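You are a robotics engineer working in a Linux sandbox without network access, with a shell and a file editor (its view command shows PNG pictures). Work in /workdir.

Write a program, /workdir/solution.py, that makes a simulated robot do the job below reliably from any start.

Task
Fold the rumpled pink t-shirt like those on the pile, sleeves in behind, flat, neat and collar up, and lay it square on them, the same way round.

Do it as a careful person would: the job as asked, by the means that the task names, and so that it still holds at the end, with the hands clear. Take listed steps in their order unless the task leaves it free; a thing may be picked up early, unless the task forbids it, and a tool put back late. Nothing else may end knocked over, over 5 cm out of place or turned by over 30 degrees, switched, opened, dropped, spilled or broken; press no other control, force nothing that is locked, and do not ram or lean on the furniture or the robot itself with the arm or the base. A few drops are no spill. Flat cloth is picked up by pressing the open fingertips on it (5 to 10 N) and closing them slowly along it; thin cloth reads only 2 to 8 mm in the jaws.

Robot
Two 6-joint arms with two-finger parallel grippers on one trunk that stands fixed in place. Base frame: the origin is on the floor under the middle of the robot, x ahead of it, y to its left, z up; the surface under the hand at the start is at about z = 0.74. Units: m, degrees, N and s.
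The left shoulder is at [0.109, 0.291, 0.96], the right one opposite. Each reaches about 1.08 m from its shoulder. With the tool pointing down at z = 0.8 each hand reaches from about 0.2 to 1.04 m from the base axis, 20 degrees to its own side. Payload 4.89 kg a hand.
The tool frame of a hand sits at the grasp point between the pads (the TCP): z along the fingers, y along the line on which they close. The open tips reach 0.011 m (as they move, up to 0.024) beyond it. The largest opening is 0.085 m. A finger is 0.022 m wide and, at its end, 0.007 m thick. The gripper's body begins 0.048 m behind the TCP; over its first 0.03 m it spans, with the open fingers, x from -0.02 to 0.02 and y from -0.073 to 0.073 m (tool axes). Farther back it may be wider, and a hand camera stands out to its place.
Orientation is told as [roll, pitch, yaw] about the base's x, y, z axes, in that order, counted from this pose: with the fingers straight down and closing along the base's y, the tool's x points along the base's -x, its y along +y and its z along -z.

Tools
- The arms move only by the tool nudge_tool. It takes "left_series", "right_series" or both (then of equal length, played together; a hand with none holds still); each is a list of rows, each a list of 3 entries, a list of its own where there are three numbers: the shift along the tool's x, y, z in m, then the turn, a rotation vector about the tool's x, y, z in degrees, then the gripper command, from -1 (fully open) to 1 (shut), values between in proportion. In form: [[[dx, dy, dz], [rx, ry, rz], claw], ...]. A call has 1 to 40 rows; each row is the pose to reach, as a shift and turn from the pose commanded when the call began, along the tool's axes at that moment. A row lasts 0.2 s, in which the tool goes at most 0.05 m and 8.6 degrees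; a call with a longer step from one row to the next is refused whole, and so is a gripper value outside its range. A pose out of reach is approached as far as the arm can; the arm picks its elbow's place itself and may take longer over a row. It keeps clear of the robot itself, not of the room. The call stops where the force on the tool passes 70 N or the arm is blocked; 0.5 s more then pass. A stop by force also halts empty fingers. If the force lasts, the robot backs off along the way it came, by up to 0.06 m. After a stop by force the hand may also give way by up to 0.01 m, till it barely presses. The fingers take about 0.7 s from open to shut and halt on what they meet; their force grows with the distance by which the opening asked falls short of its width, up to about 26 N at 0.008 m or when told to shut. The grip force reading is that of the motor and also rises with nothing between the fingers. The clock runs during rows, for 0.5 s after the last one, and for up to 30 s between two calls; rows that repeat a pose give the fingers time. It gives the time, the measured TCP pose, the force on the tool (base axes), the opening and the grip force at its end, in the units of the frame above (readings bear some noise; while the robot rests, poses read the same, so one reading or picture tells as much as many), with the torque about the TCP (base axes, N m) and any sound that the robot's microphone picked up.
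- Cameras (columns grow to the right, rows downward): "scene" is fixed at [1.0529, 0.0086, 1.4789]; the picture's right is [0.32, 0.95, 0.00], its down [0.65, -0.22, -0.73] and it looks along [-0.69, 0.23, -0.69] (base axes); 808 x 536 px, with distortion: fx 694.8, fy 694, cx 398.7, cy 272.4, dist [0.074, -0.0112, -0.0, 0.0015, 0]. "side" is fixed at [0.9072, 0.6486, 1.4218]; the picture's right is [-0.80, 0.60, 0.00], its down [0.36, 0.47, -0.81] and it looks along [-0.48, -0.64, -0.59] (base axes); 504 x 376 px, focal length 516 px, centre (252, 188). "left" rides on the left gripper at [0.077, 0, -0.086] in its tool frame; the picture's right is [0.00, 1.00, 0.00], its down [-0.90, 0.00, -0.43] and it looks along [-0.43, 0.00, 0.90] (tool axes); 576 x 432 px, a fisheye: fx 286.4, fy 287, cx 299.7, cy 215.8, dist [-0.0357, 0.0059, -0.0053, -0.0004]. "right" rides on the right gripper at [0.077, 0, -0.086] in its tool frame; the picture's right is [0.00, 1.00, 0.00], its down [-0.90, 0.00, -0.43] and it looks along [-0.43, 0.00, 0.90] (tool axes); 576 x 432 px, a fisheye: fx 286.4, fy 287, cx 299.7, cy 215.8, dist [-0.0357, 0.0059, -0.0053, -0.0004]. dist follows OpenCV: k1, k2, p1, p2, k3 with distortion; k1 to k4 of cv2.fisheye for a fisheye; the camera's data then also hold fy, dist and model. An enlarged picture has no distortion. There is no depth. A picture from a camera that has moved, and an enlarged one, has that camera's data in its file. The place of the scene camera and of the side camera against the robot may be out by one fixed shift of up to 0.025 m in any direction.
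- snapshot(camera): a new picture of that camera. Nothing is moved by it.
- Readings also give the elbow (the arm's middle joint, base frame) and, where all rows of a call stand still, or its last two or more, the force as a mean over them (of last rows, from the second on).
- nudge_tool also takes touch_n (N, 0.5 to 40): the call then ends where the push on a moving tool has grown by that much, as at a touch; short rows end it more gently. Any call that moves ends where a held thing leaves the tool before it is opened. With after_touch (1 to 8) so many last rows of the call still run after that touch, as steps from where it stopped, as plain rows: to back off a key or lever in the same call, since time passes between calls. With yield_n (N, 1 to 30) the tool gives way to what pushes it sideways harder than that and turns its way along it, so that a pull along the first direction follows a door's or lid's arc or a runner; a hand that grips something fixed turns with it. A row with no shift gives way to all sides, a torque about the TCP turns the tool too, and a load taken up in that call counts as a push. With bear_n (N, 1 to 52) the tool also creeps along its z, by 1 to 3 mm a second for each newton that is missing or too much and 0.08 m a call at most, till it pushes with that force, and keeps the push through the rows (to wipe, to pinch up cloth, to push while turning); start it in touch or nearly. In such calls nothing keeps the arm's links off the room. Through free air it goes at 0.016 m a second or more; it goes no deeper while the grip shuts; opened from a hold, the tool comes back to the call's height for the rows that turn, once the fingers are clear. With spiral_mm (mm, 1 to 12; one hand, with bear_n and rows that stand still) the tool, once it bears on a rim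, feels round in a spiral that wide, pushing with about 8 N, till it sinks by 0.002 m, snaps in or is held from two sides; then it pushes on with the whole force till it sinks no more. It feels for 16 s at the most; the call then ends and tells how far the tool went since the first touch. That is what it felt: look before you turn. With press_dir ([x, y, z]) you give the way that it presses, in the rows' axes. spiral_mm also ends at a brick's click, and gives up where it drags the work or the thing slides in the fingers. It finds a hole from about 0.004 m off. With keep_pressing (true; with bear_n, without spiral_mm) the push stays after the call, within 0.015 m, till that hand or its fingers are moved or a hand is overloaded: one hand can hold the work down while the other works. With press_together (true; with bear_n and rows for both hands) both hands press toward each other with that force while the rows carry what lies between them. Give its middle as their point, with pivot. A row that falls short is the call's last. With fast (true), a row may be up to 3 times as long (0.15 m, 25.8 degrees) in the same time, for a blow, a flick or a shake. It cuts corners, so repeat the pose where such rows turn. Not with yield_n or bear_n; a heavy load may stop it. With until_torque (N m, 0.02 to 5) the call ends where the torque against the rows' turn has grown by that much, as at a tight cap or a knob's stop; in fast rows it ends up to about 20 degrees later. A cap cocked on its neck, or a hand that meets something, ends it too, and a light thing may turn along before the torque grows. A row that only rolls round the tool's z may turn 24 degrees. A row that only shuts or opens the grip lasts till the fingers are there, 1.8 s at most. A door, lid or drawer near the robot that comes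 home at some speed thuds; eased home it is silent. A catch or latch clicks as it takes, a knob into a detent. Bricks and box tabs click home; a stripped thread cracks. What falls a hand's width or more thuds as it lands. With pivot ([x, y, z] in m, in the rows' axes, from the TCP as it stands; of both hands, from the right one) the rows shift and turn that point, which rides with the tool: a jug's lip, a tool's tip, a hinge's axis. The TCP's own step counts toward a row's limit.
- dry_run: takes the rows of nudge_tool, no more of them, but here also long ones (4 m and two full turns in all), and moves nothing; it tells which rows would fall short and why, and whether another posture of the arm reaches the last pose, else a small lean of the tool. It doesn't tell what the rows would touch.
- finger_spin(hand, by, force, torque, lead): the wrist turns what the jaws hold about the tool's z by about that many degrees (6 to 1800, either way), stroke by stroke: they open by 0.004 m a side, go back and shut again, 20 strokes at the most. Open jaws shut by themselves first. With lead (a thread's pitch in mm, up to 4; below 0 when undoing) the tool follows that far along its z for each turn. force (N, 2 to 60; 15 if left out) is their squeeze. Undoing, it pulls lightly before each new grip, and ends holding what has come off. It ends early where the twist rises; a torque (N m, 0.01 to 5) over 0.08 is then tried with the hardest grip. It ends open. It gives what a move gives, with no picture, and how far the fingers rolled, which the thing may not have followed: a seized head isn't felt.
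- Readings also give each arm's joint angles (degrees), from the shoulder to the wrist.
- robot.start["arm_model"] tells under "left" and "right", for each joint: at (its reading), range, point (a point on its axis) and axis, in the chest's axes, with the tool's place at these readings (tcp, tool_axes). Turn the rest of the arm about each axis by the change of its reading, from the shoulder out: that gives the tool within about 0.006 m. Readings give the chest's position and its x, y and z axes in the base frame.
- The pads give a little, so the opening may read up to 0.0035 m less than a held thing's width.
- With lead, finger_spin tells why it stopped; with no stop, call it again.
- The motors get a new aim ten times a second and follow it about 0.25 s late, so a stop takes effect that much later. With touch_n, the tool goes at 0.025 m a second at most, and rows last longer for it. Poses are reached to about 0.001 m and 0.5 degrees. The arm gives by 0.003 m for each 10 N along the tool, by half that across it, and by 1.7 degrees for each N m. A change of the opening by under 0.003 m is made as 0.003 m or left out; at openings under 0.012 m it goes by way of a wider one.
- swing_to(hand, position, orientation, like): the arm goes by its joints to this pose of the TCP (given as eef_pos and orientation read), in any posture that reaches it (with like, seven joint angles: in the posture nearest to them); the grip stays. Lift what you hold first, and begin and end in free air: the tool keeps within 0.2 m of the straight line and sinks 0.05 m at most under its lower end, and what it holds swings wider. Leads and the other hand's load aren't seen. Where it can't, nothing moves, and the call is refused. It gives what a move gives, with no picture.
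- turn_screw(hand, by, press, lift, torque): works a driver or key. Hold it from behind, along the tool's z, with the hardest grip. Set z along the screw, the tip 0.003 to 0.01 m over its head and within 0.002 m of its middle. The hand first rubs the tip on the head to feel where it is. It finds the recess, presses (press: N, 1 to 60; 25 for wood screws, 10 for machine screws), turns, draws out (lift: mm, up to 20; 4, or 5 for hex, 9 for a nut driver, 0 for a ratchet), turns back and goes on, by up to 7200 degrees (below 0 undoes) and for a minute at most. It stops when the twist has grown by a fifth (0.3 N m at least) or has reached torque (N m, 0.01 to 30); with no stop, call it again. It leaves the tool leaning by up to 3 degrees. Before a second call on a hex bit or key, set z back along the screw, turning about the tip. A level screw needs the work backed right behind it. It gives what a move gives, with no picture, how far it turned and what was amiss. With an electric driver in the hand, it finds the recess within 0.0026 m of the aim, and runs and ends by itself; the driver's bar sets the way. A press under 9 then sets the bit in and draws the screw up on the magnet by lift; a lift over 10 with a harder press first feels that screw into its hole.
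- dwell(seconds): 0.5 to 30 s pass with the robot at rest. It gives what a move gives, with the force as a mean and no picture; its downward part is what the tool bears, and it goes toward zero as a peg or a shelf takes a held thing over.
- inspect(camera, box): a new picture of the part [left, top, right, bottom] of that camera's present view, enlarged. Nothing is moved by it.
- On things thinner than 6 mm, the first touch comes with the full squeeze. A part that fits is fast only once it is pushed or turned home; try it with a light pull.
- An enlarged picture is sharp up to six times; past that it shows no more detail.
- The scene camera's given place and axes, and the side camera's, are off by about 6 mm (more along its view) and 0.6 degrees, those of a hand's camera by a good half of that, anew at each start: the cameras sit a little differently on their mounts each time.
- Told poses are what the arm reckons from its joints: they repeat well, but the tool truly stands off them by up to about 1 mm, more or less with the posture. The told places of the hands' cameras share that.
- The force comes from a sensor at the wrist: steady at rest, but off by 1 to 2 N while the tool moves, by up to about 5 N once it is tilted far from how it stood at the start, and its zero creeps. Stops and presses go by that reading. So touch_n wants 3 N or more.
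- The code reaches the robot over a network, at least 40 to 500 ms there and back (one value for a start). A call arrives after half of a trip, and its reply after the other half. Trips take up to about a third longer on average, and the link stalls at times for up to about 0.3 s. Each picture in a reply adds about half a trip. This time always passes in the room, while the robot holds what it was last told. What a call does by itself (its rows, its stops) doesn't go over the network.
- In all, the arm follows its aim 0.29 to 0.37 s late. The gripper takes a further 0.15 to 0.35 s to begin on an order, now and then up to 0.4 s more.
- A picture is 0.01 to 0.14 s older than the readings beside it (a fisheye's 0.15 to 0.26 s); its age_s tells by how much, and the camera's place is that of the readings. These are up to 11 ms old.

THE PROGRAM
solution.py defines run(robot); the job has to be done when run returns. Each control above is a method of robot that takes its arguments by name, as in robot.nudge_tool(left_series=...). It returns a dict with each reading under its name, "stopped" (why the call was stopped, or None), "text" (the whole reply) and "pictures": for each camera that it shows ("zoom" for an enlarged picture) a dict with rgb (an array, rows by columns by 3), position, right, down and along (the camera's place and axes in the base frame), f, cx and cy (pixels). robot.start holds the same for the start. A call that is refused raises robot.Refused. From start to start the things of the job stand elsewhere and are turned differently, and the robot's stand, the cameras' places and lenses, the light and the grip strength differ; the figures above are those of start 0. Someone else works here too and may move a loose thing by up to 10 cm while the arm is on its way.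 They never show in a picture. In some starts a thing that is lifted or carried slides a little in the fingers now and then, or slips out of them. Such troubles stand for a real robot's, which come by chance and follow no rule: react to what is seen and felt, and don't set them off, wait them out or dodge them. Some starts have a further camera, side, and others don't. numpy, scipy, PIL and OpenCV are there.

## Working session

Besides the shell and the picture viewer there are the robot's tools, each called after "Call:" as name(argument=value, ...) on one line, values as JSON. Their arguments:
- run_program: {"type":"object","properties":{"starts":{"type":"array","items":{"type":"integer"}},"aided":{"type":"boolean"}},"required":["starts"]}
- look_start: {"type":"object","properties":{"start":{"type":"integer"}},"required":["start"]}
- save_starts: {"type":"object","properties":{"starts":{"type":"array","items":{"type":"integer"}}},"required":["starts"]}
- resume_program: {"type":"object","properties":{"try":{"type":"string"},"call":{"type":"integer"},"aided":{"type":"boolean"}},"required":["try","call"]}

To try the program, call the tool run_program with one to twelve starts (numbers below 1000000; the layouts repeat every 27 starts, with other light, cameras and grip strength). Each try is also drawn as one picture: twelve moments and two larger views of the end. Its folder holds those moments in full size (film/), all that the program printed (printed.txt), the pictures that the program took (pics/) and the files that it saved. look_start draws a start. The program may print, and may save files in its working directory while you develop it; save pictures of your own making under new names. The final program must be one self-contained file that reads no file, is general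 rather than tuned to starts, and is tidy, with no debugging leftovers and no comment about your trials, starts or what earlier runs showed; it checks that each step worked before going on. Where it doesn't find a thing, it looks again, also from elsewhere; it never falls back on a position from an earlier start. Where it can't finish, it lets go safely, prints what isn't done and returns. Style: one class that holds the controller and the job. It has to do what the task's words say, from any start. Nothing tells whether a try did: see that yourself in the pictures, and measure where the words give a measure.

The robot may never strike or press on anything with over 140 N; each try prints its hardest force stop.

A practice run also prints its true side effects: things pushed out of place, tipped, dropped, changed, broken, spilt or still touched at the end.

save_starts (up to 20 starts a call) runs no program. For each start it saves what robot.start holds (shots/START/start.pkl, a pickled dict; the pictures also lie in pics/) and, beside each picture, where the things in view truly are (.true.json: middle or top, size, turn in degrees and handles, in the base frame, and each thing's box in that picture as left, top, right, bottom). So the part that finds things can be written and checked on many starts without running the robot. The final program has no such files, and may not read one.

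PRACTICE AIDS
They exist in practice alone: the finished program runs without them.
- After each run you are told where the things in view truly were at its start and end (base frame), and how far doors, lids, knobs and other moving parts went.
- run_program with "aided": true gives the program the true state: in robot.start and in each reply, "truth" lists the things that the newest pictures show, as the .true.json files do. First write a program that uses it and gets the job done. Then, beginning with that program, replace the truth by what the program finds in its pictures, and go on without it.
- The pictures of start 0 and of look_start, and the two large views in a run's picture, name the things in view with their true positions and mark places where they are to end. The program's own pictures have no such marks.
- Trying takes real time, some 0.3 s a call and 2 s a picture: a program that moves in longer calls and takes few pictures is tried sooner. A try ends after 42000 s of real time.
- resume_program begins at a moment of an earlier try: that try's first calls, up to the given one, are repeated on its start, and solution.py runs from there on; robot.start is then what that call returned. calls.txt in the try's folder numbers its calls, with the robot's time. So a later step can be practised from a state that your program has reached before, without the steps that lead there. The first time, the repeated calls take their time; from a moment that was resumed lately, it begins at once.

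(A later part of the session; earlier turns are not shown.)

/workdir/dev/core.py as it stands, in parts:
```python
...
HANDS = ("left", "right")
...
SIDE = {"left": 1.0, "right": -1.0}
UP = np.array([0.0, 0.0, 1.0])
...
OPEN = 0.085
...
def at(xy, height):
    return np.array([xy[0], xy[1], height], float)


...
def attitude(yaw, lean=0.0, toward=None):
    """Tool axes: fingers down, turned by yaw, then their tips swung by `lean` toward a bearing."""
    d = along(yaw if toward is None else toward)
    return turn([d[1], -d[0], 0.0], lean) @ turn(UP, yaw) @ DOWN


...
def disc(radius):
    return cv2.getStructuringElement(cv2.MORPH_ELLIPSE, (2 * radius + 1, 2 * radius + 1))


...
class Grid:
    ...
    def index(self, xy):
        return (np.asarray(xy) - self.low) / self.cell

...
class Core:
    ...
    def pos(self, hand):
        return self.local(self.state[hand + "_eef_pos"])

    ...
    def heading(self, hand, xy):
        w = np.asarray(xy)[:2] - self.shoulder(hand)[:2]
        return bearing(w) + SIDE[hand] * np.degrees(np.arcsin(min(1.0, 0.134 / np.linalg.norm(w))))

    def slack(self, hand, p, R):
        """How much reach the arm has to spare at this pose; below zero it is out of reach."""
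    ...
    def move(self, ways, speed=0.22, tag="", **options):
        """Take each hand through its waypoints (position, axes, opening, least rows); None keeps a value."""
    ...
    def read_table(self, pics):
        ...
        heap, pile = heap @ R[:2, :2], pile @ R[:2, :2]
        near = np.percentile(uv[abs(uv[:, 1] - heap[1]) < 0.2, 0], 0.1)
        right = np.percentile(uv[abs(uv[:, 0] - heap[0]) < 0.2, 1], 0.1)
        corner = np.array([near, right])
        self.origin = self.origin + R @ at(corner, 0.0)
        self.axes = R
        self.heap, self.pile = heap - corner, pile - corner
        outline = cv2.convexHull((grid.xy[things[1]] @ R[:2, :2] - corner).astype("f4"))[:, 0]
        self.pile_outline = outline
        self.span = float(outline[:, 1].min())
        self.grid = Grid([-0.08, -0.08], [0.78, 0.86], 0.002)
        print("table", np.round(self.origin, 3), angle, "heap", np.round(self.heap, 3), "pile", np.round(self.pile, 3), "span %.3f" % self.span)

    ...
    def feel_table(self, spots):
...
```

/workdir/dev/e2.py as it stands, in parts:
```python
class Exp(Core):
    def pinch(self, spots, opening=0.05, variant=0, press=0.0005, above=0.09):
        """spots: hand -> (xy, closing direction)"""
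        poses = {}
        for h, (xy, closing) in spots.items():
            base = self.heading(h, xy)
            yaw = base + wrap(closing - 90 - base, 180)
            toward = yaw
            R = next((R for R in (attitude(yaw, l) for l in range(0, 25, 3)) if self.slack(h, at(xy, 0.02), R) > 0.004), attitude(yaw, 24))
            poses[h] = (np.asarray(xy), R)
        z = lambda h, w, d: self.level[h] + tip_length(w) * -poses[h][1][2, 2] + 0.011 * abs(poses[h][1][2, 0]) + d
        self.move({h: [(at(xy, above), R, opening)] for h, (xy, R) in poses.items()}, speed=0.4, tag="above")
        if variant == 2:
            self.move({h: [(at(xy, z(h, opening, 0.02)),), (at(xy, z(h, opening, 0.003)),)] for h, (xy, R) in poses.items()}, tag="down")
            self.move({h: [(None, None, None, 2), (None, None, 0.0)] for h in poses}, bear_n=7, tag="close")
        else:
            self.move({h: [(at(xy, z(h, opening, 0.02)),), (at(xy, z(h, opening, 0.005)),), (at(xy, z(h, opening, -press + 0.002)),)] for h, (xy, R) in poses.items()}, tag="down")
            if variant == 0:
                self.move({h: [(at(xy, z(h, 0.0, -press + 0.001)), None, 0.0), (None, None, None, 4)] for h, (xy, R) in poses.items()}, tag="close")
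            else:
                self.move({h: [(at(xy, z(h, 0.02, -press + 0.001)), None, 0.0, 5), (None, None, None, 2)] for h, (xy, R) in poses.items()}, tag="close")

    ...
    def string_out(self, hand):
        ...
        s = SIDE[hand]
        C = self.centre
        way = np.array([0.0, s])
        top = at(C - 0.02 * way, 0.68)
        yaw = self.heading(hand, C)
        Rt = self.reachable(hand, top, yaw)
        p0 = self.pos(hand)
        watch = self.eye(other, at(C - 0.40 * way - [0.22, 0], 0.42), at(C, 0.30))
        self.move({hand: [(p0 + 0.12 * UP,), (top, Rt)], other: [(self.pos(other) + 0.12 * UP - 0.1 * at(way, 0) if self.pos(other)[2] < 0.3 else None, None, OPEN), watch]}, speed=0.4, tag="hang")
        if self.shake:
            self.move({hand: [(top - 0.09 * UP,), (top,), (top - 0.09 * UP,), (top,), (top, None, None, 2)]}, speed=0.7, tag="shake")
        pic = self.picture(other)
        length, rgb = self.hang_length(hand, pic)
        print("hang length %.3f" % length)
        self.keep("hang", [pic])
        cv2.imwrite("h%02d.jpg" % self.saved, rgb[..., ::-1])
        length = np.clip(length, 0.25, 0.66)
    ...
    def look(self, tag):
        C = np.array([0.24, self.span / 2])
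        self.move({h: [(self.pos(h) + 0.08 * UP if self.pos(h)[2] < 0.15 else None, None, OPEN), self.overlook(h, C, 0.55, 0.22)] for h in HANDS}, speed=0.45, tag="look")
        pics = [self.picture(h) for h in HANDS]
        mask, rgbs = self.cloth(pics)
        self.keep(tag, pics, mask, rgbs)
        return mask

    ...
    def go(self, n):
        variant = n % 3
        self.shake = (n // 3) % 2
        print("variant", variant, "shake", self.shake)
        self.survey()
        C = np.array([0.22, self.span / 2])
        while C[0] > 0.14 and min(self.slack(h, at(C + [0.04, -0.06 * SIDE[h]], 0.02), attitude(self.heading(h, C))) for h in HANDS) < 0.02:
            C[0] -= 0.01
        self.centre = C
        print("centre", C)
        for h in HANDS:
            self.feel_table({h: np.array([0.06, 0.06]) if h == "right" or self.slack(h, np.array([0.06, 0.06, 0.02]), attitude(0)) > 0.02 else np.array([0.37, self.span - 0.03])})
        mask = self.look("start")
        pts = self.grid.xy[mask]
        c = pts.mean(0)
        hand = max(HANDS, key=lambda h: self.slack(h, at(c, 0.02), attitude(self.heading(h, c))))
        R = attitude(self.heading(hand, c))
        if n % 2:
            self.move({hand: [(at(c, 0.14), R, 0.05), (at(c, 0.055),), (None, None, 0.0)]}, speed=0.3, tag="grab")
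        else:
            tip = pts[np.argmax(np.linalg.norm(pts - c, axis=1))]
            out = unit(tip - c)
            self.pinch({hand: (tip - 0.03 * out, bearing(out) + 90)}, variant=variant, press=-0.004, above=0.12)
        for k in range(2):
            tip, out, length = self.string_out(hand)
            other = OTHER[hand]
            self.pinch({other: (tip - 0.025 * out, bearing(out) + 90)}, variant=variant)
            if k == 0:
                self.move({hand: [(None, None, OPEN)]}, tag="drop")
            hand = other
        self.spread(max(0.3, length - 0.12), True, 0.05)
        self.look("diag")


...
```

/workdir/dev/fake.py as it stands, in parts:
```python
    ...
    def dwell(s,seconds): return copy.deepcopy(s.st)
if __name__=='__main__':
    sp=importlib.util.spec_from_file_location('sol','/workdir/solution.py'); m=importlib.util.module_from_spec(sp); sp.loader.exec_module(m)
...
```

```bash
cd /workdir; python3 - <<'E'
s=open('dev/core.py').read()
s=s.replace("""        self.pile_outline = outline
""","""        self.pile_outline = outline
        self.bare = grid.xy[cv2.erode((table & ~pink).astype("u1"), disc(16)) > 0][::7] @ R[:2, :2] - corner
""")
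open('dev/core.py','w').write(s)
s=open('dev/e2.py').read()
a=s.index("        C = np.array([0.22, self.span / 2])\n        while"); b=s.index('        mask = self.look("start")')
s=s[:a]+"""        cands = [np.array([u, v]) for u in np.arange(0.19, 0.27, 0.01) for v in np.arange(0.22, self.span - 0.23, 0.01)]
        C = max(cands, key=lambda C: min(0.05, *(self.slack(h, at(C + [0, -0.03 * SIDE[h]], 0.02), attitude(self.heading(h, C))) for h in HANDS)) - 0.05 * np.linalg.norm(C - [0.26, self.span / 2]))
        self.centre = C
        print("centre", C)
        for h in HANDS:
            ok = [p for p in self.bare if p[1] < self.span - 0.04 and self.slack(h, at(p, 0.02), attitude(self.heading(h, p))) > 0.02]
            self.feel_table({h: min(ok, key=lambda p: np.linalg.norm(p - C - [0, 0.15 * SIDE[h]]))})
"""+s[b:]
s=s.replace("""            if k == 0:
                self.move({hand: [(None, None, OPEN)]}, tag="drop")
""","")
s=s.replace("""        self.move({hand: [(p0 + 0.12 * UP,), (top, Rt)], other: [(self.pos(other) + 0.12 * UP - 0.1 * at(way, 0) if self.pos(other)[2] < 0.3 else None, None, OPEN), watch]}, speed=0.4, tag="hang")""",
"""        if self.grip[other] < 0.02:
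            self.move({other: [(None, None, OPEN)]}, tag="drop")
        self.move({hand: [(p0 + 0.12 * UP,), (top, Rt)], other: [(self.pos(other) + 0.08 * UP - 0.05 * at(way, 0) if self.pos(other)[2] < 0.3 else None, None, OPEN), watch]}, speed=0.4, tag="hang")""")
s=s.replace("""        self.move({h: [(at(xy, above), R, opening)] for h, (xy, R) in poses.items()}, speed=0.4, tag="above")""",
"""        self.move({h: [(at(xy, above), R, opening)] for h, (xy, R) in poses.items()}, speed=0.4, tag="above")""")
open('dev/e2.py','w').write(s)
E
cat > mk.sh <<'E'
#!/bin/bash
cd /workdir; (cat dev/core.py; echo -n "IDS = "; cat dev/ids.txt; cat "$@") > solution.py
E
chmod +x mk.sh; ./mk.sh dev/e2.py; python3 dev/fake.py 0 2 4 14| grep -E "centre|Error|Trace|diag"
```

```text
centre [0.26 0.3 ]
  keep 6 diag None None
centre [0.25 0.31]
  keep 6 diag None None
centre [0.19 0.36]
  keep 6 diag None None
centre [0.2  0.28]
  keep 6 diag None None
```

Call:
run_program(starts=[0,25,2,3,22,5], aided=true)

```text
start 0: the program ran to its end; ended at 80 s after 39 calls; force stops 0; side effects: none; picture: runs/004_start0/film.png
truly, at the start (base frame, m): pink t-shirt middle [0.562, 0.148, 0.77], its own corners (two of the hem, then the upper outer ends) [[0.533, 0.171, 0.741], [0.562, 0.222, 0.742], [0.531, 0.193, 0.763], [0.594, 0.137, 0.741]], the middle of its top edge [0.615, 0.196, 0.742], 21% lying open; folded pink t-shirt middle [0.6, 0.517, 0.771], turned -88.0 degrees; folded pink t-shirt middle [0.599, 0.509, 0.75], turned -91.0 degrees; star pane middle [0.797, 0.547, 0.798], turned 90.0 degrees; house pane middle [0.797, 0.663, 0.798], turned 90.0 degrees; moon pane middle [0.883, 0.547, 0.798], turned 90.0 degrees; pane rack middle [0.84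, 0.605, 0.751], turned 90.0 degrees; tree pane middle [0.883, 0.663, 0.798], turned 90.0 degrees
truly, at the end (base frame, m): pink t-shirt middle [0.547, 0.148, 0.749], its own corners (two of the hem, then the upper outer ends) [[0.476, -0.115, 0.753], [0.696, 0.075, 0.753], [0.552, 0.334, 0.745], [0.712, 0.107, 0.743]], the middle of its top edge [0.549, 0.31, 0.743], 47% lying open
g23 | r [0.185, 0.349, 0.09] F[-0.1, -0.1, 0.6] w0.0502 g0 
down      t=41.0 real=482 | l [0.259, 0.549, 0.155] F[-0.5, 0.6, -0.4] w0.0083 g24 | r [0.185, 0.349, 0.023] F[0.2, -0.1, 1.6] w0.0502 g0 
close     t=42.9 real=533 | l [0.259, 0.549, 0.155] F[-0.7, 0.4, -0.7] w0.0083 g23 | r [0.185, 0.349, 0.026] F[-0.6, -0.2, 4.8] w0.0043 g10 
drop      t=45.8 real=615 | l [0.259, 0.551, 0.154] F[0.0, 0.2, -0.4] w0.0851 g0 | r [0.185, 0.349, 0.026] F[0.0, 0.5, 4.2] w0.0040 g26 
hang      t=49.3 real=682 | l [0.094, 0.603, 0.455] F[0.6, -0.6, -0.5] w0.0851 g0 | r [0.259, 0.323, 0.678] F[-1.9, -0.4, -0.8] w0.0036 g26 
hang length 0.468
  keep 3 hang 0.1 [[0.26, 0.326, 0.665], [0.292, 0.32, 0.419], [0.353, 0.352, 0.225], [0.261, 0.413, 0.372], [0.276, 0.302, 0.267]]
lay       t=52.9 real=746 | l [0.28, 0.407, 0.28] F[0.0, 0.4, -0.2] w0.0851 g0 | r [0.26, 0.052, 0.206] F[0.2, -0.6, -0.2] w0.0036 g26 
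  keep 4 tip 0.24 [[0.252, 0.048, 0.196], [0.247, 0.12, 0.002], [0.332, 0.308, 0.001], [0.33, 0.301, 0.014], [0.256, 0.282, 0.001]]
above     t=55.2 real=784 | l [0.283, 0.357, 0.091] F[-0.3, 0.7, 0.2] w0.0502 g0 | r [0.26, 0.052, 0.206] F[0.0, -1.0, -0.1] w0.0036 g26 
down      t=56.9 real=814 | l [0.284, 0.357, 0.024] F[-0.5, 0.6, 5.3] w0.0505 g1 | r [0.26, 0.052, 0.206] F[-0.1, -1.0, -0.1] w0.0036 g26 
close     t=63.5 real=954 | l [0.284, 0.357, 0.028] F[0.1, 0.9, 8.8] w0.0069 g12 | r [0.26, 0.052, 0.206] F[-0.1, -1.1, 0.1] w0.0036 g26 
raise     t=67.0 real=1042 | l [0.292, 0.472, 0.545] F[-0.1, 0.2, -0.2] w0.0063 g10 | r [0.291, 0.123, 0.551] F[-0.2, -0.4, -0.3] w0.0036 g26 
feel      t=70.3 real=1170 | l [0.292, 0.525, 0.545] F[-0.2, -1.9, 0.2] w0.0063 g10 | r [0.291, 0.069, 0.551] F[0.0, 1.4, -0.3] w0.0036 g26 stopped in row 7 (right hand): the force on the tool changed by as muc
gap 0.4363
  keep 5 held 0.17 [[0.286, 0.066, 0.538], [0.309, 0.249, 0.334], [0.305, 0.522, 0.459], [0.286, 0.276, 0.3], [0.273, 0.493, 0.447]]
laydown   t=74.9 real=1355 | l [0.051, 0.517, 0.035] F[0.2, -0.5, 0.4] w0.0063 g10 | r [0.052, 0.079, 0.035] F[1.0, 0.6, 1.2] w0.0036 g26 
release   t=76.9 real=1395 | l [0.051, 0.517, 0.035] F[-0.5, 0.3, -0.4] w0.0604 g0 | r [0.051, 0.079, 0.035] F[0.5, -0.2, 0.9] w0.0601 g0 
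look      t=79.1 real=1417 | l [0.288, 0.513, 0.463] F[-0.5, 0.0, -0.1] w0.0851 g0 | r [0.282, 0.08, 0.471] F[0.2, -0.5, 0.5] w0.0851 g0 
  keep 6 diag 0.47 [[0.036, 0.069, 0.013], [0.256, 0.259, 0.013], [0.112, 0.518, 0.005], [0.272, 0.291, 0.003], [0.109, 0.494, 0.003]]

start 25: the program ran to its end; ended at 71 s after 37 calls; force stops 0; side effects: none; picture: runs/004_start25/film.png
truly, at the start (base frame, m): pink t-shirt middle [0.463, -0.017, 0.77], its own corners (two of the hem, then the upper outer ends) [[0.43, 0.0, 0.741], [0.448, 0.056, 0.742], [0.424, 0.022, 0.763], [0.496, -0.022, 0.741]], the middle of its top edge [0.505, 0.041, 0.743], 21% lying open; star pane middle [0.647, 0.397, 0.798], turned 90.0 degrees; moon pane middle [0.733, 0.397, 0.798], turned 90.0 degrees; pane rack middle [0.69, 0.455, 0.751], turned 90.0 degrees; house pane middle [0.647, 0.513, 0.798], turned 90.0 degrees; folded pink t-shirt middle [0.435, 0.382, 0.771], turned -91.0 degrees; tree pane middle [0.733, 0.513, 0.798], turned 90.0 degrees; folded pink t-shirt middle [0.433, 0.371, 0.75], turned -94.0 degrees
truly, at the end (base frame, m): pink t-shirt middle [0.362, -0.057, 0.751], its own corners (two of the hem, then the upper outer ends) [[0.408, -0.287, 0.756], [0.555, -0.037, 0.742], [0.337, 0.162, 0.756], [0.327, -0.227, 0.765]], the middle of its top edge [0.375, 0.004, 0.761], 53% lying open
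 -0.3, 0.0] w0.0036 g38 | r [0.337, 0.268, 0.09] F[0.5, -0.6, 0.4] w0.0503 g0 
down      t=35.8 real=413 | l [0.261, 0.475, 0.1] F[0.3, -0.4, 0.3] w0.0036 g39 | r [0.336, 0.268, 0.023] F[0.3, 0.1, 0.9] w0.0503 g0 
close     t=39.8 real=510 | l [0.261, 0.475, 0.1] F[0.4, -0.5, 0.0] w0.0036 g39 | r [0.336, 0.268, 0.026] F[0.3, -0.2, 2.4] w0.0040 g39 
drop      t=41.8 real=567 | l [0.261, 0.475, 0.1] F[0.2, 0.1, 0.4] w0.0851 g0 | r [0.336, 0.268, 0.026] F[-0.1, -0.1, 3.1] w0.0040 g39 
hang      t=44.8 real=643 | l [0.094, 0.604, 0.455] F[-0.4, 0.5, -0.2] w0.0851 g0 | r [0.26, 0.321, 0.679] F[-0.9, 0.4, 0.9] w0.0040 g39 
hang length 0.456
  keep 3 hang 0.11 [[0.261, 0.389, 0.599], [0.322, 0.295, 0.336], [0.204, 0.302, 0.23], [0.273, 0.329, 0.657], [0.271, 0.358, 0.447]]
lay       t=49.1 real=732 | l [0.289, 0.404, 0.28] F[0.3, 0.5, 0.0] w0.0851 g0 | r [0.261, 0.051, 0.196] F[0.1, -0.5, -0.5] w0.0040 g39 
  keep 4 tip 0.25 [[0.249, 0.105, 0.11], [0.315, 0.149, 0.002], [0.189, 0.3, 0.001], [0.268, 0.053, 0.17], [0.243, 0.143, 0.035]]
above     t=52.1 real=793 | l [0.206, 0.295, 0.089] F[0.6, 0.3, 0.2] w0.0503 g0 | r [0.261, 0.051, 0.196] F[0.3, -0.4, -0.3] w0.0040 g39 
down      t=53.7 real=830 | l [0.205, 0.295, 0.024] F[0.5, 0.0, 1.6] w0.0507 g1 | r [0.261, 0.051, 0.196] F[0.4, -0.5, -0.3] w0.0040 g38 
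close     t=57.5 real=921 | l [0.205, 0.296, 0.027] F[-0.3, -0.8, 5.8] w0.0061 g30 | r [0.261, 0.051, 0.196] F[0.5, -0.3, -0.1] w0.0040 g38 
raise     t=60.2 real=987 | l [0.29, 0.471, 0.548] F[0.1, 0.0, -0.2] w0.0061 g30 | r [0.29, 0.135, 0.55] F[0.7, -0.4, -0.8] w0.0040 g39 
feel      t=62.3 real=1072 | l [0.29, 0.496, 0.548] F[0.3, -2.4, 0.4] w0.0061 g31 | r [0.29, 0.11, 0.55] F[-0.1, 1.9, -0.5] w0.0040 g39 stopped in row 4 (right hand): the force on the tool changed by as muc
gap 0.3657
  keep 5 held 0.15 [[0.318, 0.136, 0.455], [0.272, 0.298, 0.274], [0.289, 0.496, 0.527], [0.296, 0.112, 0.524], [0.282, 0.336, 0.493]]
laydown   t=66.8 real=1309 | l [0.051, 0.486, 0.035] F[0.8, -0.6, 0.5] w0.0061 g30 | r [0.05, 0.115, 0.035] F[0.4, 0.4, 1.2] w0.0040 g40 
release   t=68.8 real=1359 | l [0.051, 0.486, 0.035] F[0.7, 0.2, 0.3] w0.0604 g0 | r [0.051, 0.115, 0.034] F[0.3, -0.4, 0.5] w0.0600 g0 
look      t=70.8 real=1381 | l [0.318, 0.508, 0.464] F[0.3, 0.0, -0.2] w0.0851 g0 | r [0.312, 0.094, 0.464] F[-0.3, -0.7, 0.0] w0.0851 g0 
  keep 6 diag 0.53 [[0.112, 0.037, 0.016], [0.259, 0.287, 0.002], [0.041, 0.486, 0.016], [0.031, 0.097, 0.025], [0.079, 0.328, 0.021]]

start 2: the program ran to its end; ended at 74 s after 39 calls; force stops 0; side effects: none; picture: runs/004_start2/film.png
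truly, at the start (base frame, m): pink t-shirt middle [0.709, -0.049, 0.77], its own corners (two of the hem, then the upper outer ends) [[0.673, -0.044, 0.741], [0.673, 0.015, 0.742], [0.66, -0.025, 0.763], [0.743, -0.044, 0.741]], the middle of its top edge [0.731, 0.019, 0.743], 21% lying open; folded pink t-shirt middle [0.725, 0.391, 0.771], turned -94.0 degrees; folded pink t-shirt middle [0.723, 0.379, 0.75], turned -97.0 degrees; star pane middle [0.897, 0.397, 0.798], turned 90.0 degrees
truly, at the end (base frame, m): pink t-shirt middle [0.658, -0.044, 0.746], its own corners (two of the hem, then the upper outer ends) [[0.57, 0.218, 0.744], [0.796, 0.04, 0.757], [0.66, -0.267, 0.741], [0.811, 0.022, 0.741]], the middle of its top edge [0.692, -0.2, 0.742], 56% lying open
0.0499 g0 | r [0.248, 0.06, 0.145] F[-0.2, 0.3, -0.4] w0.0072 g35 
down      t=38.7 real=530 | l [0.154, 0.314, 0.024] F[-0.3, 0.0, 1.5] w0.0499 g0 | r [0.248, 0.06, 0.145] F[-0.1, 0.1, -0.2] w0.0072 g36 
close     t=44.8 real=703 | l [0.155, 0.314, 0.026] F[1.9, -0.5, 7.8] w0.0043 g11 | r [0.248, 0.061, 0.145] F[0.0, 0.2, -0.1] w0.0072 g35 
drop      t=46.7 real=749 | l [0.155, 0.314, 0.026] F[1.8, -0.6, 7.7] w0.0043 g11 | r [0.247, 0.061, 0.145] F[0.1, 0.2, -0.2] w0.0852 g0 
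hang      t=49.2 real=793 | l [0.251, 0.286, 0.676] F[2.7, -4.4, -2.3] w0.0043 g11 | r [0.085, 0.006, 0.454] F[-0.1, -1.2, 0.6] w0.0852 g0 
hang length 0.456
  keep 3 hang 0.13 [[0.252, 0.281, 0.65], [0.209, 0.277, 0.446], [0.371, 0.239, 0.232], [0.26, 0.264, 0.368], [0.291, 0.233, 0.285]]
lay       t=52.4 real=848 | l [0.253, 0.559, 0.195] F[-0.5, 0.1, 0.2] w0.0043 g10 | r [0.27, 0.205, 0.278] F[-0.2, -0.7, -0.2] w0.0852 g0 
  keep 4 tip 0.32 [[0.236, 0.566, 0.176], [0.247, 0.527, 0.002], [0.357, 0.252, 0.001], [0.236, 0.446, 0.002], [0.249, 0.266, 0.002]]
above     t=54.2 real=886 | l [0.253, 0.558, 0.195] F[0.0, 0.0, 0.1] w0.0043 g10 | r [0.268, 0.222, 0.09] F[-0.1, 0.3, 0.3] w0.0504 g0 
down      t=55.5 real=910 | l [0.253, 0.558, 0.195] F[0.0, -0.2, 0.1] w0.0043 g10 | r [0.266, 0.223, 0.025] F[-0.4, 0.1, 1.3] w0.0504 g0 
close     t=59.0 real=982 | l [0.253, 0.558, 0.195] F[0.1, -0.2, 0.4] w0.0043 g10 | r [0.266, 0.223, 0.026] F[-1.8, -0.5, 8.0] w0.0036 g43 
raise     t=62.4 real=1091 | l [0.29, 0.474, 0.549] F[1.2, -2.1, -0.7] w0.0043 g10 | r [0.29, 0.137, 0.546] F[-0.2, -0.3, -0.1] w0.0036 g43 
feel      t=66.3 real=1226 | l [0.29, 0.545, 0.549] F[0.9, -3.5, -1.0] w0.0043 g12 | r [0.29, 0.066, 0.546] F[-0.9, 1.2, 0.1] w0.0036 g43 stopped in row 9 (left hand): the force on the tool changed by as much
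gap 0.4584
  keep 5 held 0.16 [[0.281, 0.549, 0.525], [0.337, 0.374, 0.347], [0.32, 0.06, 0.459], [0.301, 0.357, 0.291], [0.294, 0.134, 0.414]]
laydown   t=70.4 real=1366 | l [0.049, 0.535, 0.035] F[0.3, -0.7, 0.3] w0.0043 g10 | r [0.049, 0.076, 0.036] F[0.5, 0.8, 0.4] w0.0036 g43 
release   t=72.3 real=1398 | l [0.05, 0.535, 0.035] F[-0.1, 0.1, 0.1] w0.0604 g0 | r [0.049, 0.076, 0.036] F[0.0, -0.1, 0.3] w0.0600 g0 
look      t=74.2 real=1415 | l [0.249, 0.532, 0.474] F[0.4, -0.6, 0.7] w0.0852 g0 | r [0.26, 0.084, 0.47] F[0.1, -0.2, -0.1] w0.0852 g0 
  keep 6 diag 0.56 [[0.034, 0.546, 0.004], [0.26, 0.368, 0.017], [0.124, 0.061, 0.001], [0.275, 0.35, 0.001], [0.156, 0.128, 0.002]]

start 3: the program crashed; ended at 4 s after 3 calls; force stops 0; side effects: none; picture: runs/004_start3/film.png
truly, at the start (base frame, m): pink t-shirt middle [0.442, 0.066, 0.77], its own corners (two of the hem, then the upper outer ends) [[0.41, 0.084, 0.741], [0.43, 0.139, 0.742], [0.405, 0.106, 0.763], [0.475, 0.059, 0.741]], the middle of its top edge [0.487, 0.121, 0.743], 21% lying open; star pane middle [0.647, 0.397, 0.798], turned 90.0 degrees; folded pink t-shirt middle [0.459, 0.304, 0.771], turned -105.0 degrees; moon pane middle [0.733, 0.397, 0.798], turned 90.0 degrees; folded pink t-shirt middle [0.455, 0.295, 0.75], turned -107.0 degrees; house pane middle [0.647, 0.513, 0.798], turned 90.0 degrees; pane rack middle [0.69, 0.455, 0.751], turned 90.0 degrees; tree pane middle [0.733, 0.513, 0.798], turned 90.0 degrees
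truly, at the end (base frame, m): pink t-shirt middle [0.442, 0.066, 0.77], its own corners (two of the hem, then the upper outer ends) [[0.41, 0.084, 0.741], [0.43, 0.139, 0.742], [0.405, 0.106, 0.763], [0.475, 0.059, 0.741]], the middle of its top edge [0.487, 0.121, 0.743], 21% lying open
variant 0 shake 1
survey    t=2.0 real=5 | l [0.419, 0.32, 0.54] F[0.5, -0.5, 0.7] w0.0852 g0 | r [0.42, -0.24, 0.539] F[-0.2, -0.5, 0.0] w0.0852 g0 
Traceback (most recent call last):
  File "solution.py", line 482, in run
    Exp(robot).go(n)
    ~~~~~~~~~~~~~^^^
  File "solution.py", line 452, in go
    self.survey()
    ~~~~~~~~~~~^^
  File "solution.py", line 237, in survey
    return self.read_table(pics)
           ~~~~~~~~~~~~~~~^^^^^^
  File "solution.py", line 250, in read_table
    heap, pile = (grid.xy[m].mean(0) for m in things)
    ^^^^^^^^^^
ValueError: not enough values to unpack (expected 2, got 1)

start 22: the program ran to its end; ended at 92 s after 41 calls; force stops 0; side effects: none; picture: runs/004_start22/film.png
truly, at the start (base frame, m): pink t-shirt middle [0.332, 0.07, 0.77], its own corners (two of the hem, then the upper outer ends) [[0.298, 0.083, 0.741], [0.31, 0.141, 0.742], [0.29, 0.104, 0.763], [0.366, 0.069, 0.741]], the middle of its top edge [0.368, 0.132, 0.743], 21% lying open; moon pane middle [0.633, 0.397, 0.798], turned 90.0 degrees; star pane middle [0.547, 0.397, 0.798], turned 90.0 degrees; tree pane middle [0.633, 0.513, 0.798], turned 90.0 degrees; house pane middle [0.547, 0.513, 0.798], turned 90.0 degrees; pane rack middle [0.59, 0.455, 0.751], turned 90.0 degrees; folded pink t-shirt middle [0.346, 0.346, 0.771], turned -90.0 degrees; folded pink t-shirt middle [0.345, 0.336, 0.75], turned -93.0 degrees
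truly, at the end (base frame, m): pink t-shirt middle [0.509, 0.2, 0.763], its own corners (two of the hem, then the upper outer ends) [[0.368, 0.266, 0.783], [0.501, 0.266, 0.749], [0.669, 0.215, 0.741], [0.577, 0.281, 0.755]], the middle of its top edge [0.588, 0.207, 0.746], 29% lying open
0.343], [0.295, 0.377, 0.148], [0.31, 0.256, 0.001], [0.309, 0.379, 0.043], [0.216, 0.257, 0.002]]
above     t=67.1 real=1202 | l [0.26, 0.348, 0.368] F[-0.8, 0.0, -0.8] w0.0065 g24 | r [0.133, 0.025, 0.421] F[-0.1, -0.8, -0.9] w0.0793 g0 
   SHORT 0.404 ["right hand out of reach, approached as far as the arm can: row 1 (row 1: the arm would meet the robot's body; short by 0.067 m and 12.0 degrees)", "right joints allow a turn about the tool's z of: [310.0, -30.0]"]
down      t=69.0 real=1291 | l [0.26, 0.348, 0.368] F[-0.2, 0.1, -0.9] w0.0065 g24 | r [0.133, 0.027, 0.42] F[0.2, -0.5, -0.8] w0.0500 g0 
   SHORT 0.459 ["right hand out of reach, approached as far as the arm can: row 1 (row 1: the arm would meet the robot's body; short by 0.039 m and 0.0 degrees)", "right joints allow a turn about the tool's z of: [310.0, -30.0]"]
close     t=70.8 real=1341 | l [0.26, 0.348, 0.368] F[-0.6, 0.3, -0.8] w0.0065 g24 | r [0.133, 0.026, 0.42] F[0.0, -0.8, -1.0] w0.0452 g0 
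   SHORT 0.457 ["right hand out of reach, approached as far as the arm can: row 1 (row 1: the arm would meet the robot's body; short by 0.042 m and 0.0 degrees)", "right joints allow a turn about the tool's z of: [310.0, -30.0]"]
raise     t=74.0 real=1408 | l [0.289, 0.442, 0.551] F[-0.1, -0.1, -0.7] w0.0065 g24 | r [0.288, 0.127, 0.55] F[0.1, -0.2, -0.1] w0.0000 g27 
feel      t=81.0 real=1620 | l [0.289, 0.574, 0.551] F[-0.3, 0.3, -1.1] w0.0065 g24 | r [0.289, -0.002, 0.551] F[0.0, -0.2, 0.3] w0.0000 g27 
gap 0.5555000000000001
  keep 5 held 0.1 [[0.284, 0.576, 0.527], [0.332, 0.621, 0.337], [0.354, 0.548, 0.118], [0.355, 0.622, 0.231], [0.27, 0.557, 0.152]]
laydown   t=85.2 real=1735 | l [0.194, 0.564, 0.19] F[0.0, 0.4, 0.0] w0.0065 g24 | r [0.216, 0.008, 0.213] F[-0.1, -0.6, 1.0] w0.0000 g27 
   SHORT 0.243 ["right hand out of reach, approached as far as the arm can: row 11 (row 11: the arm would meet the robot's body; short by 0.031 m and 4.0 degrees)", "left joints allow a turn about the tool's z of: [140.0, -200.0]", "right joints allow a turn about the tool's z of: [240.0, -100.0]"]
release   t=87.2 real=1768 | l [0.194, 0.564, 0.19] F[-0.4, 0.1, 0.2] w0.0600 g0 | r [0.216, 0.008, 0.213] F[-0.4, -1.1, 0.9] w0.0607 g0 
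look      t=90.8 real=1776 | l [0.333, 0.485, 0.464] F[-1.0, 0.0, -0.7] w0.0848 g0 | r [0.322, 0.082, 0.464] F[0.2, 0.2, -0.2] w0.0853 g0 
  keep 6 diag 0.29 [[0.176, 0.594, 0.043], [0.309, 0.594, 0.009], [0.477, 0.543, 0.001], [0.385, 0.609, 0.015], [0.396, 0.535, 0.006]]

start 5: the program ran to its end; ended at 89 s after 39 calls; force stops 0; side effects: none; picture: runs/004_start5/film.png
truly, at the start (base frame, m): pink t-shirt middle [0.425, -0.061, 0.77], its own corners (two of the hem, then the upper outer ends) [[0.392, -0.044, 0.741], [0.41, 0.012, 0.742], [0.386, -0.023, 0.763], [0.459, -0.066, 0.741]], the middle of its top edge [0.467, -0.003, 0.743], 21% lying open; moon pane middle [0.683, 0.347, 0.798], turned 90.0 degrees; star pane middle [0.597, 0.347, 0.798], turned 90.0 degrees; pane rack middle [0.64, 0.405, 0.751], turned 90.0 degrees; tree pane middle [0.683, 0.463, 0.798], turned 90.0 degrees; house pane middle [0.597, 0.463, 0.798], turned 90.0 degrees; folded pink t-shirt middle [0.381, 0.322, 0.771], turned -89.0 degrees; folded pink t-shirt middle [0.38, 0.314, 0.75], turned -92.0 degrees
truly, at the end (base frame, m): pink t-shirt middle [0.389, -0.075, 0.749], its own corners (two of the hem, then the upper outer ends) [[0.449, -0.037, 0.742], [0.304, 0.129, 0.747], [0.548, 0.045, 0.741], [0.284, -0.291, 0.741]], the middle of its top edge [0.48, -0.191, 0.742], 55% lying open
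5, 0.247, 0.026] F[2.3, -0.2, 6.5] w0.0044 g43 
hang      t=55.4 real=844 | l [0.11, 0.594, 0.427] F[-1.2, -0.3, -0.5] w0.0853 g0 | r [0.262, 0.317, 0.677] F[0.1, -0.2, -1.0] w0.0044 g43 
   SHORT 0.033 ["left hand out of reach, approached as far as the arm can: row 9 (row 9: the arm would meet the robot's body; short by 0.033 m and 7.0 degrees)", "left joints allow a turn about the tool's z of: [70.0, -270.0]", "right joints allow a turn about the tool's z of: [170.0, -170.0]"]
shake     t=58.6 real=903 | l [0.109, 0.594, 0.427] F[-1.0, -0.5, -0.3] w0.0853 g0 | r [0.26, 0.32, 0.681] F[0.4, 0.2, -1.0] w0.0044 g43 
hang length 0.459
  keep 3 hang 0.1 [[0.285, 0.279, 0.394], [0.255, 0.361, 0.224], [0.329, 0.321, 0.225], [0.253, 0.32, 0.654], [0.244, 0.351, 0.454]]
lay       t=62.3 real=969 | l [0.295, 0.402, 0.28] F[-0.9, 0.8, -0.2] w0.0853 g0 | r [0.261, 0.05, 0.198] F[0.5, 0.1, -0.8] w0.0044 g43 
  keep 4 tip 0.33 [[0.275, 0.152, 0.002], [0.243, 0.356, 0.002], [0.328, 0.32, 0.001], [0.251, 0.047, 0.173], [0.241, 0.18, 0.025]]
above     t=64.4 real=1016 | l [0.254, 0.361, 0.091] F[-0.2, 0.6, 0.5] w0.0500 g0 | r [0.261, 0.05, 0.199] F[0.1, -0.2, -0.2] w0.0044 g43 
down      t=65.9 real=1071 | l [0.255, 0.361, 0.025] F[-0.8, 0.9, 2.1] w0.0500 g0 | r [0.261, 0.05, 0.199] F[0.3, 0.1, -0.2] w0.0044 g43 
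close     t=72.1 real=1344 | l [0.256, 0.361, 0.028] F[-0.8, 0.7, 7.0] w0.0061 g11 | r [0.261, 0.05, 0.199] F[0.0, -0.2, -0.4] w0.0044 g42 
raise     t=74.8 real=1407 | l [0.29, 0.468, 0.548] F[0.0, 0.8, -0.6] w0.0061 g9 | r [0.29, 0.133, 0.549] F[0.1, -0.3, -0.4] w0.0044 g43 
feel      t=78.5 real=1513 | l [0.291, 0.531, 0.548] F[-0.1, -1.5, -0.2] w0.0061 g9 | r [0.29, 0.07, 0.55] F[-0.1, 1.6, -0.2] w0.0044 g43 stopped in row 8 (left hand): the force on the tool changed by as much
gap 0.4411
  keep 5 held 0.14 [[0.292, 0.333, 0.373], [0.291, 0.527, 0.521], [0.316, 0.415, 0.246], [0.279, 0.067, 0.525], [0.322, 0.178, 0.331]]
laydown   t=83.3 real=1677 | l [0.052, 0.521, 0.034] F[-0.4, 0.0, 0.8] w0.0061 g9 | r [0.052, 0.082, 0.039] F[0.0, 0.5, -0.1] w0.0044 g42 
release   t=85.1 real=1721 | l [0.052, 0.522, 0.034] F[-0.2, 1.0, 0.5] w0.0609 g0 | r [0.052, 0.081, 0.038] F[0.2, -0.1, -0.2] w0.0601 g0 
look      t=88.0 real=1746 | l [0.33, 0.504, 0.463] F[-0.6, 1.3, 0.3] w0.0853 g0 | r [0.31, 0.095, 0.466] F[0.0, -0.1, -0.3] w0.0853 g0 
  keep 6 diag 0.55 [[0.201, 0.339, 0.002], [0.056, 0.505, 0.007], [0.3, 0.421, 0.001], [0.036, 0.085, 0.001], [0.232, 0.185, 0.002]]
```

```bash
cd /workdir; ls runs/004_start0; cat > dev/mont.py <<'E'
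import sys,glob,cv2,numpy as np
def mont(rows,out,H=330):
    R=[]
    for files in rows:
        ims=[]
        for f in files:
            im=cv2.imread(f) if isinstance(f,str) else f
            im=cv2.resize(im,(int(im.shape[1]*H/im.shape[0]),H),interpolation=cv2.INTER_AREA)
            if isinstance(f,str): cv2.putText(im,f.split('_start')[-1][-26:],(2,12),0,.42,(0,255,255))
            ims.append(im)
        if ims: R.append(np.hstack(ims))
    W=max(r.shape[1] for r in R)
    cv2.imwrite(out,np.vstack([np.pad(r,((0,0),(0,W-r.shape[1]),(0,0))) for r in R]))
if __name__=='__main__':
    H=int(sys.argv[1]); pat=sys.argv[2].split(',')
    mont([[f for p in pat for f in sorted(glob.glob(d+'/'+p))] for d in sys.argv[3:]],'/workdir/pics/a.png',H)
E
python3 dev/mont.py 330 'h*.jpg,k*tip.jpg,k*diag.jpg' runs/004_start{0,25,2,5,22}; for s in 0 25 2 5; do grep -E "^(level|variant|table|grab|close|hang l|down)" runs/004_start$s/printed.txt | cut -c1-150; done
```

```text
calls.txt
film
film.png
h02.jpg
h04.jpg
k00_start.jpg
k00_start.pkl
k01_hang.pkl
k02_tip.jpg
k02_tip.pkl
k03_hang.pkl
k04_tip.jpg
k04_tip.pkl
k05_held.pkl
k06_diag.jpg
k06_diag.pkl
pics
printed.txt
solution.py
variant 0 shake 0
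table [ 0.44  -0.184  0.74 ] 0.0 heap [0.122 0.334] pile [0.148 0.692] span 0.596
level left 0.00044728401424534714
level right -0.0001727159857546727
down      t=28.4 real=100 | l [0.159, 0.429, 0.028] F[-0.4, -0.1, 0.6] w0.0505 g0 | r [0.282, 0.078, 0.467] F[0.0, 0.5, 0.1] w0.0851 g0 
close     t=30.3 real=158 | l [0.16, 0.429, 0.031] F[-0.2, -0.6, 2.6] w0.0096 g20 | r [0.282, 0.078, 0.467] F[0.1, 0.4, 0.0] w0.0851 g0 
hang length 0.414
down      t=41.0 real=482 | l [0.259, 0.549, 0.155] F[-0.5, 0.6, -0.4] w0.0083 g24 | r [0.185, 0.349, 0.023] F[0.2, -0.1, 1.6] w0.0502 g0 
close     t=42.9 real=533 | l [0.259, 0.549, 0.155] F[-0.7, 0.4, -0.7] w0.0083 g23 | r [0.185, 0.349, 0.026] F[-0.6, -0.2, 4.8] w0.0043 g10 
hang length 0.468
down      t=56.9 real=814 | l [0.284, 0.357, 0.024] F[-0.5, 0.6, 5.3] w0.0505 g1 | r [0.26, 0.052, 0.206] F[-0.1, -1.0, -0.1] w0.0036 g26 
close     t=63.5 real=954 | l [0.284, 0.357, 0.028] F[0.1, 0.9, 8.8] w0.0069 g12 | r [0.26, 0.052, 0.206] F[-0.1, -1.1, 0.1] w0.0036 g26 
variant 1 shake 0
table [ 0.296 -0.324  0.74 ] 0.0 heap [0.168 0.316] pile [0.135 0.703] span 0.604
level left 0.000697284014245337
level right -2.7159857545859534e-06
grab      t=25.2 real=175 | l [0.167, 0.317, 0.056] F[0.4, 0.3, 1.0] w0.0036 g38 | r [0.313, 0.093, 0.463] F[0.4, -0.7, 0.0] w0.0851 g0 
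hang length 0.285
down      t=35.8 real=413 | l [0.261, 0.475, 0.1] F[0.3, -0.4, 0.3] w0.0036 g39 | r [0.336, 0.268, 0.023] F[0.3, 0.1, 0.9] w0.0503 g0 
close     t=39.8 real=510 | l [0.261, 0.475, 0.1] F[0.4, -0.5, 0.0] w0.0036 g39 | r [0.336, 0.268, 0.026] F[0.3, -0.2, 2.4] w0.0040 g39 
hang length 0.456
down      t=53.7 real=830 | l [0.205, 0.295, 0.024] F[0.5, 0.0, 1.6] w0.0507 g1 | r [0.261, 0.051, 0.196] F[0.4, -0.5, -0.3] w0.0040 g38 
close     t=57.5 real=921 | l [0.205, 0.296, 0.027] F[-0.3, -0.8, 5.8] w0.0061 g30 | r [0.261, 0.051, 0.196] F[0.5, -0.3, -0.1] w0.0040 g38 
variant 2 shake 0
table [ 0.536 -0.328  0.74 ] 0.0 heap [0.159 0.284] pile [0.17  0.714] span 0.612
level left 0.00015728401424540406
level right -0.0002427159857546629
down      t=25.0 real=89 | l [0.247, 0.533, 0.473] F[-0.1, -0.2, -0.1] w0.0852 g0 | r [0.154, 0.382, 0.025] F[0.0, -0.7, 3.8] w0.0499 g0 
close     t=28.5 real=216 | l [0.247, 0.533, 0.473] F[0.0, -0.2, 0.0] w0.0852 g0 | r [0.154, 0.382, 0.028] F[1.6, 1.0, 6.6] w0.0084 g40 
hang length 0.405
down      t=38.7 real=530 | l [0.154, 0.314, 0.024] F[-0.3, 0.0, 1.5] w0.0499 g0 | r [0.248, 0.06, 0.145] F[-0.1, 0.1, -0.2] w0.0072 g36 
close     t=44.8 real=703 | l [0.155, 0.314, 0.026] F[1.9, -0.5, 7.8] w0.0043 g11 | r [0.248, 0.061, 0.145] F[0.0, 0.2, -0.1] w0.0072 g35 
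hang length 0.456
down      t=55.5 real=910 | l [0.253, 0.558, 0.195] F[0.0, -0.2, 0.1] w0.0043 g10 | r [0.266, 0.223, 0.025] F[-0.4, 0.1, 1.3] w0.0504 g0 
close     t=59.0 real=982 | l [0.253, 0.558, 0.195] F[0.1, -0.2, 0.4] w0.0043 g10 | r [0.266, 0.223, 0.026] F[-1.8, -0.5, 8.0] w0.0036 g43 
variant 2 shake 1
table [ 0.248 -0.376  0.74 ] 0.0 heap [0.179 0.324] pile [0.132 0.699] span 0.604
level left 0.0004672840142453602
level right -8.271598575459657e-05
grab      t=30.7 real=303 | l [0.175, 0.328, 0.054] F[-0.7, 0.6, 1.3] w0.0032 g18 | r [0.31, 0.096, 0.466] F[-0.1, -0.1, -0.3] w0.0853 g0 
hang length 0.270
down      t=45.9 real=639 | l [0.26, 0.46, 0.1] F[-0.8, 0.4, 0.6] w0.0032 g17 | r [0.364, 0.246, 0.024] F[0.3, 0.1, 0.0] w0.0504 g0 
close     t=49.7 real=719 | l [0.26, 0.46, 0.1] F[-0.7, 0.1, 0.6] w0.0032 g18 | r [0.365, 0.247, 0.026] F[2.3, -0.4, 6.5] w0.0044 g42 
hang length 0.459
down      t=65.9 real=1071 | l [0.255, 0.361, 0.025] F[-0.8, 0.9, 2.1] w0.0500 g0 | r [0.261, 0.05, 0.199] F[0.3, 0.1, -0.2] w0.0044 g43 
close     t=72.1 real=1344 | l [0.256, 0.361, 0.028] F[-0.8, 0.7, 7.0] w0.0061 g11 | r [0.261, 0.05, 0.199] F[0.0, -0.2, -0.4] w0.0044 g42 
```

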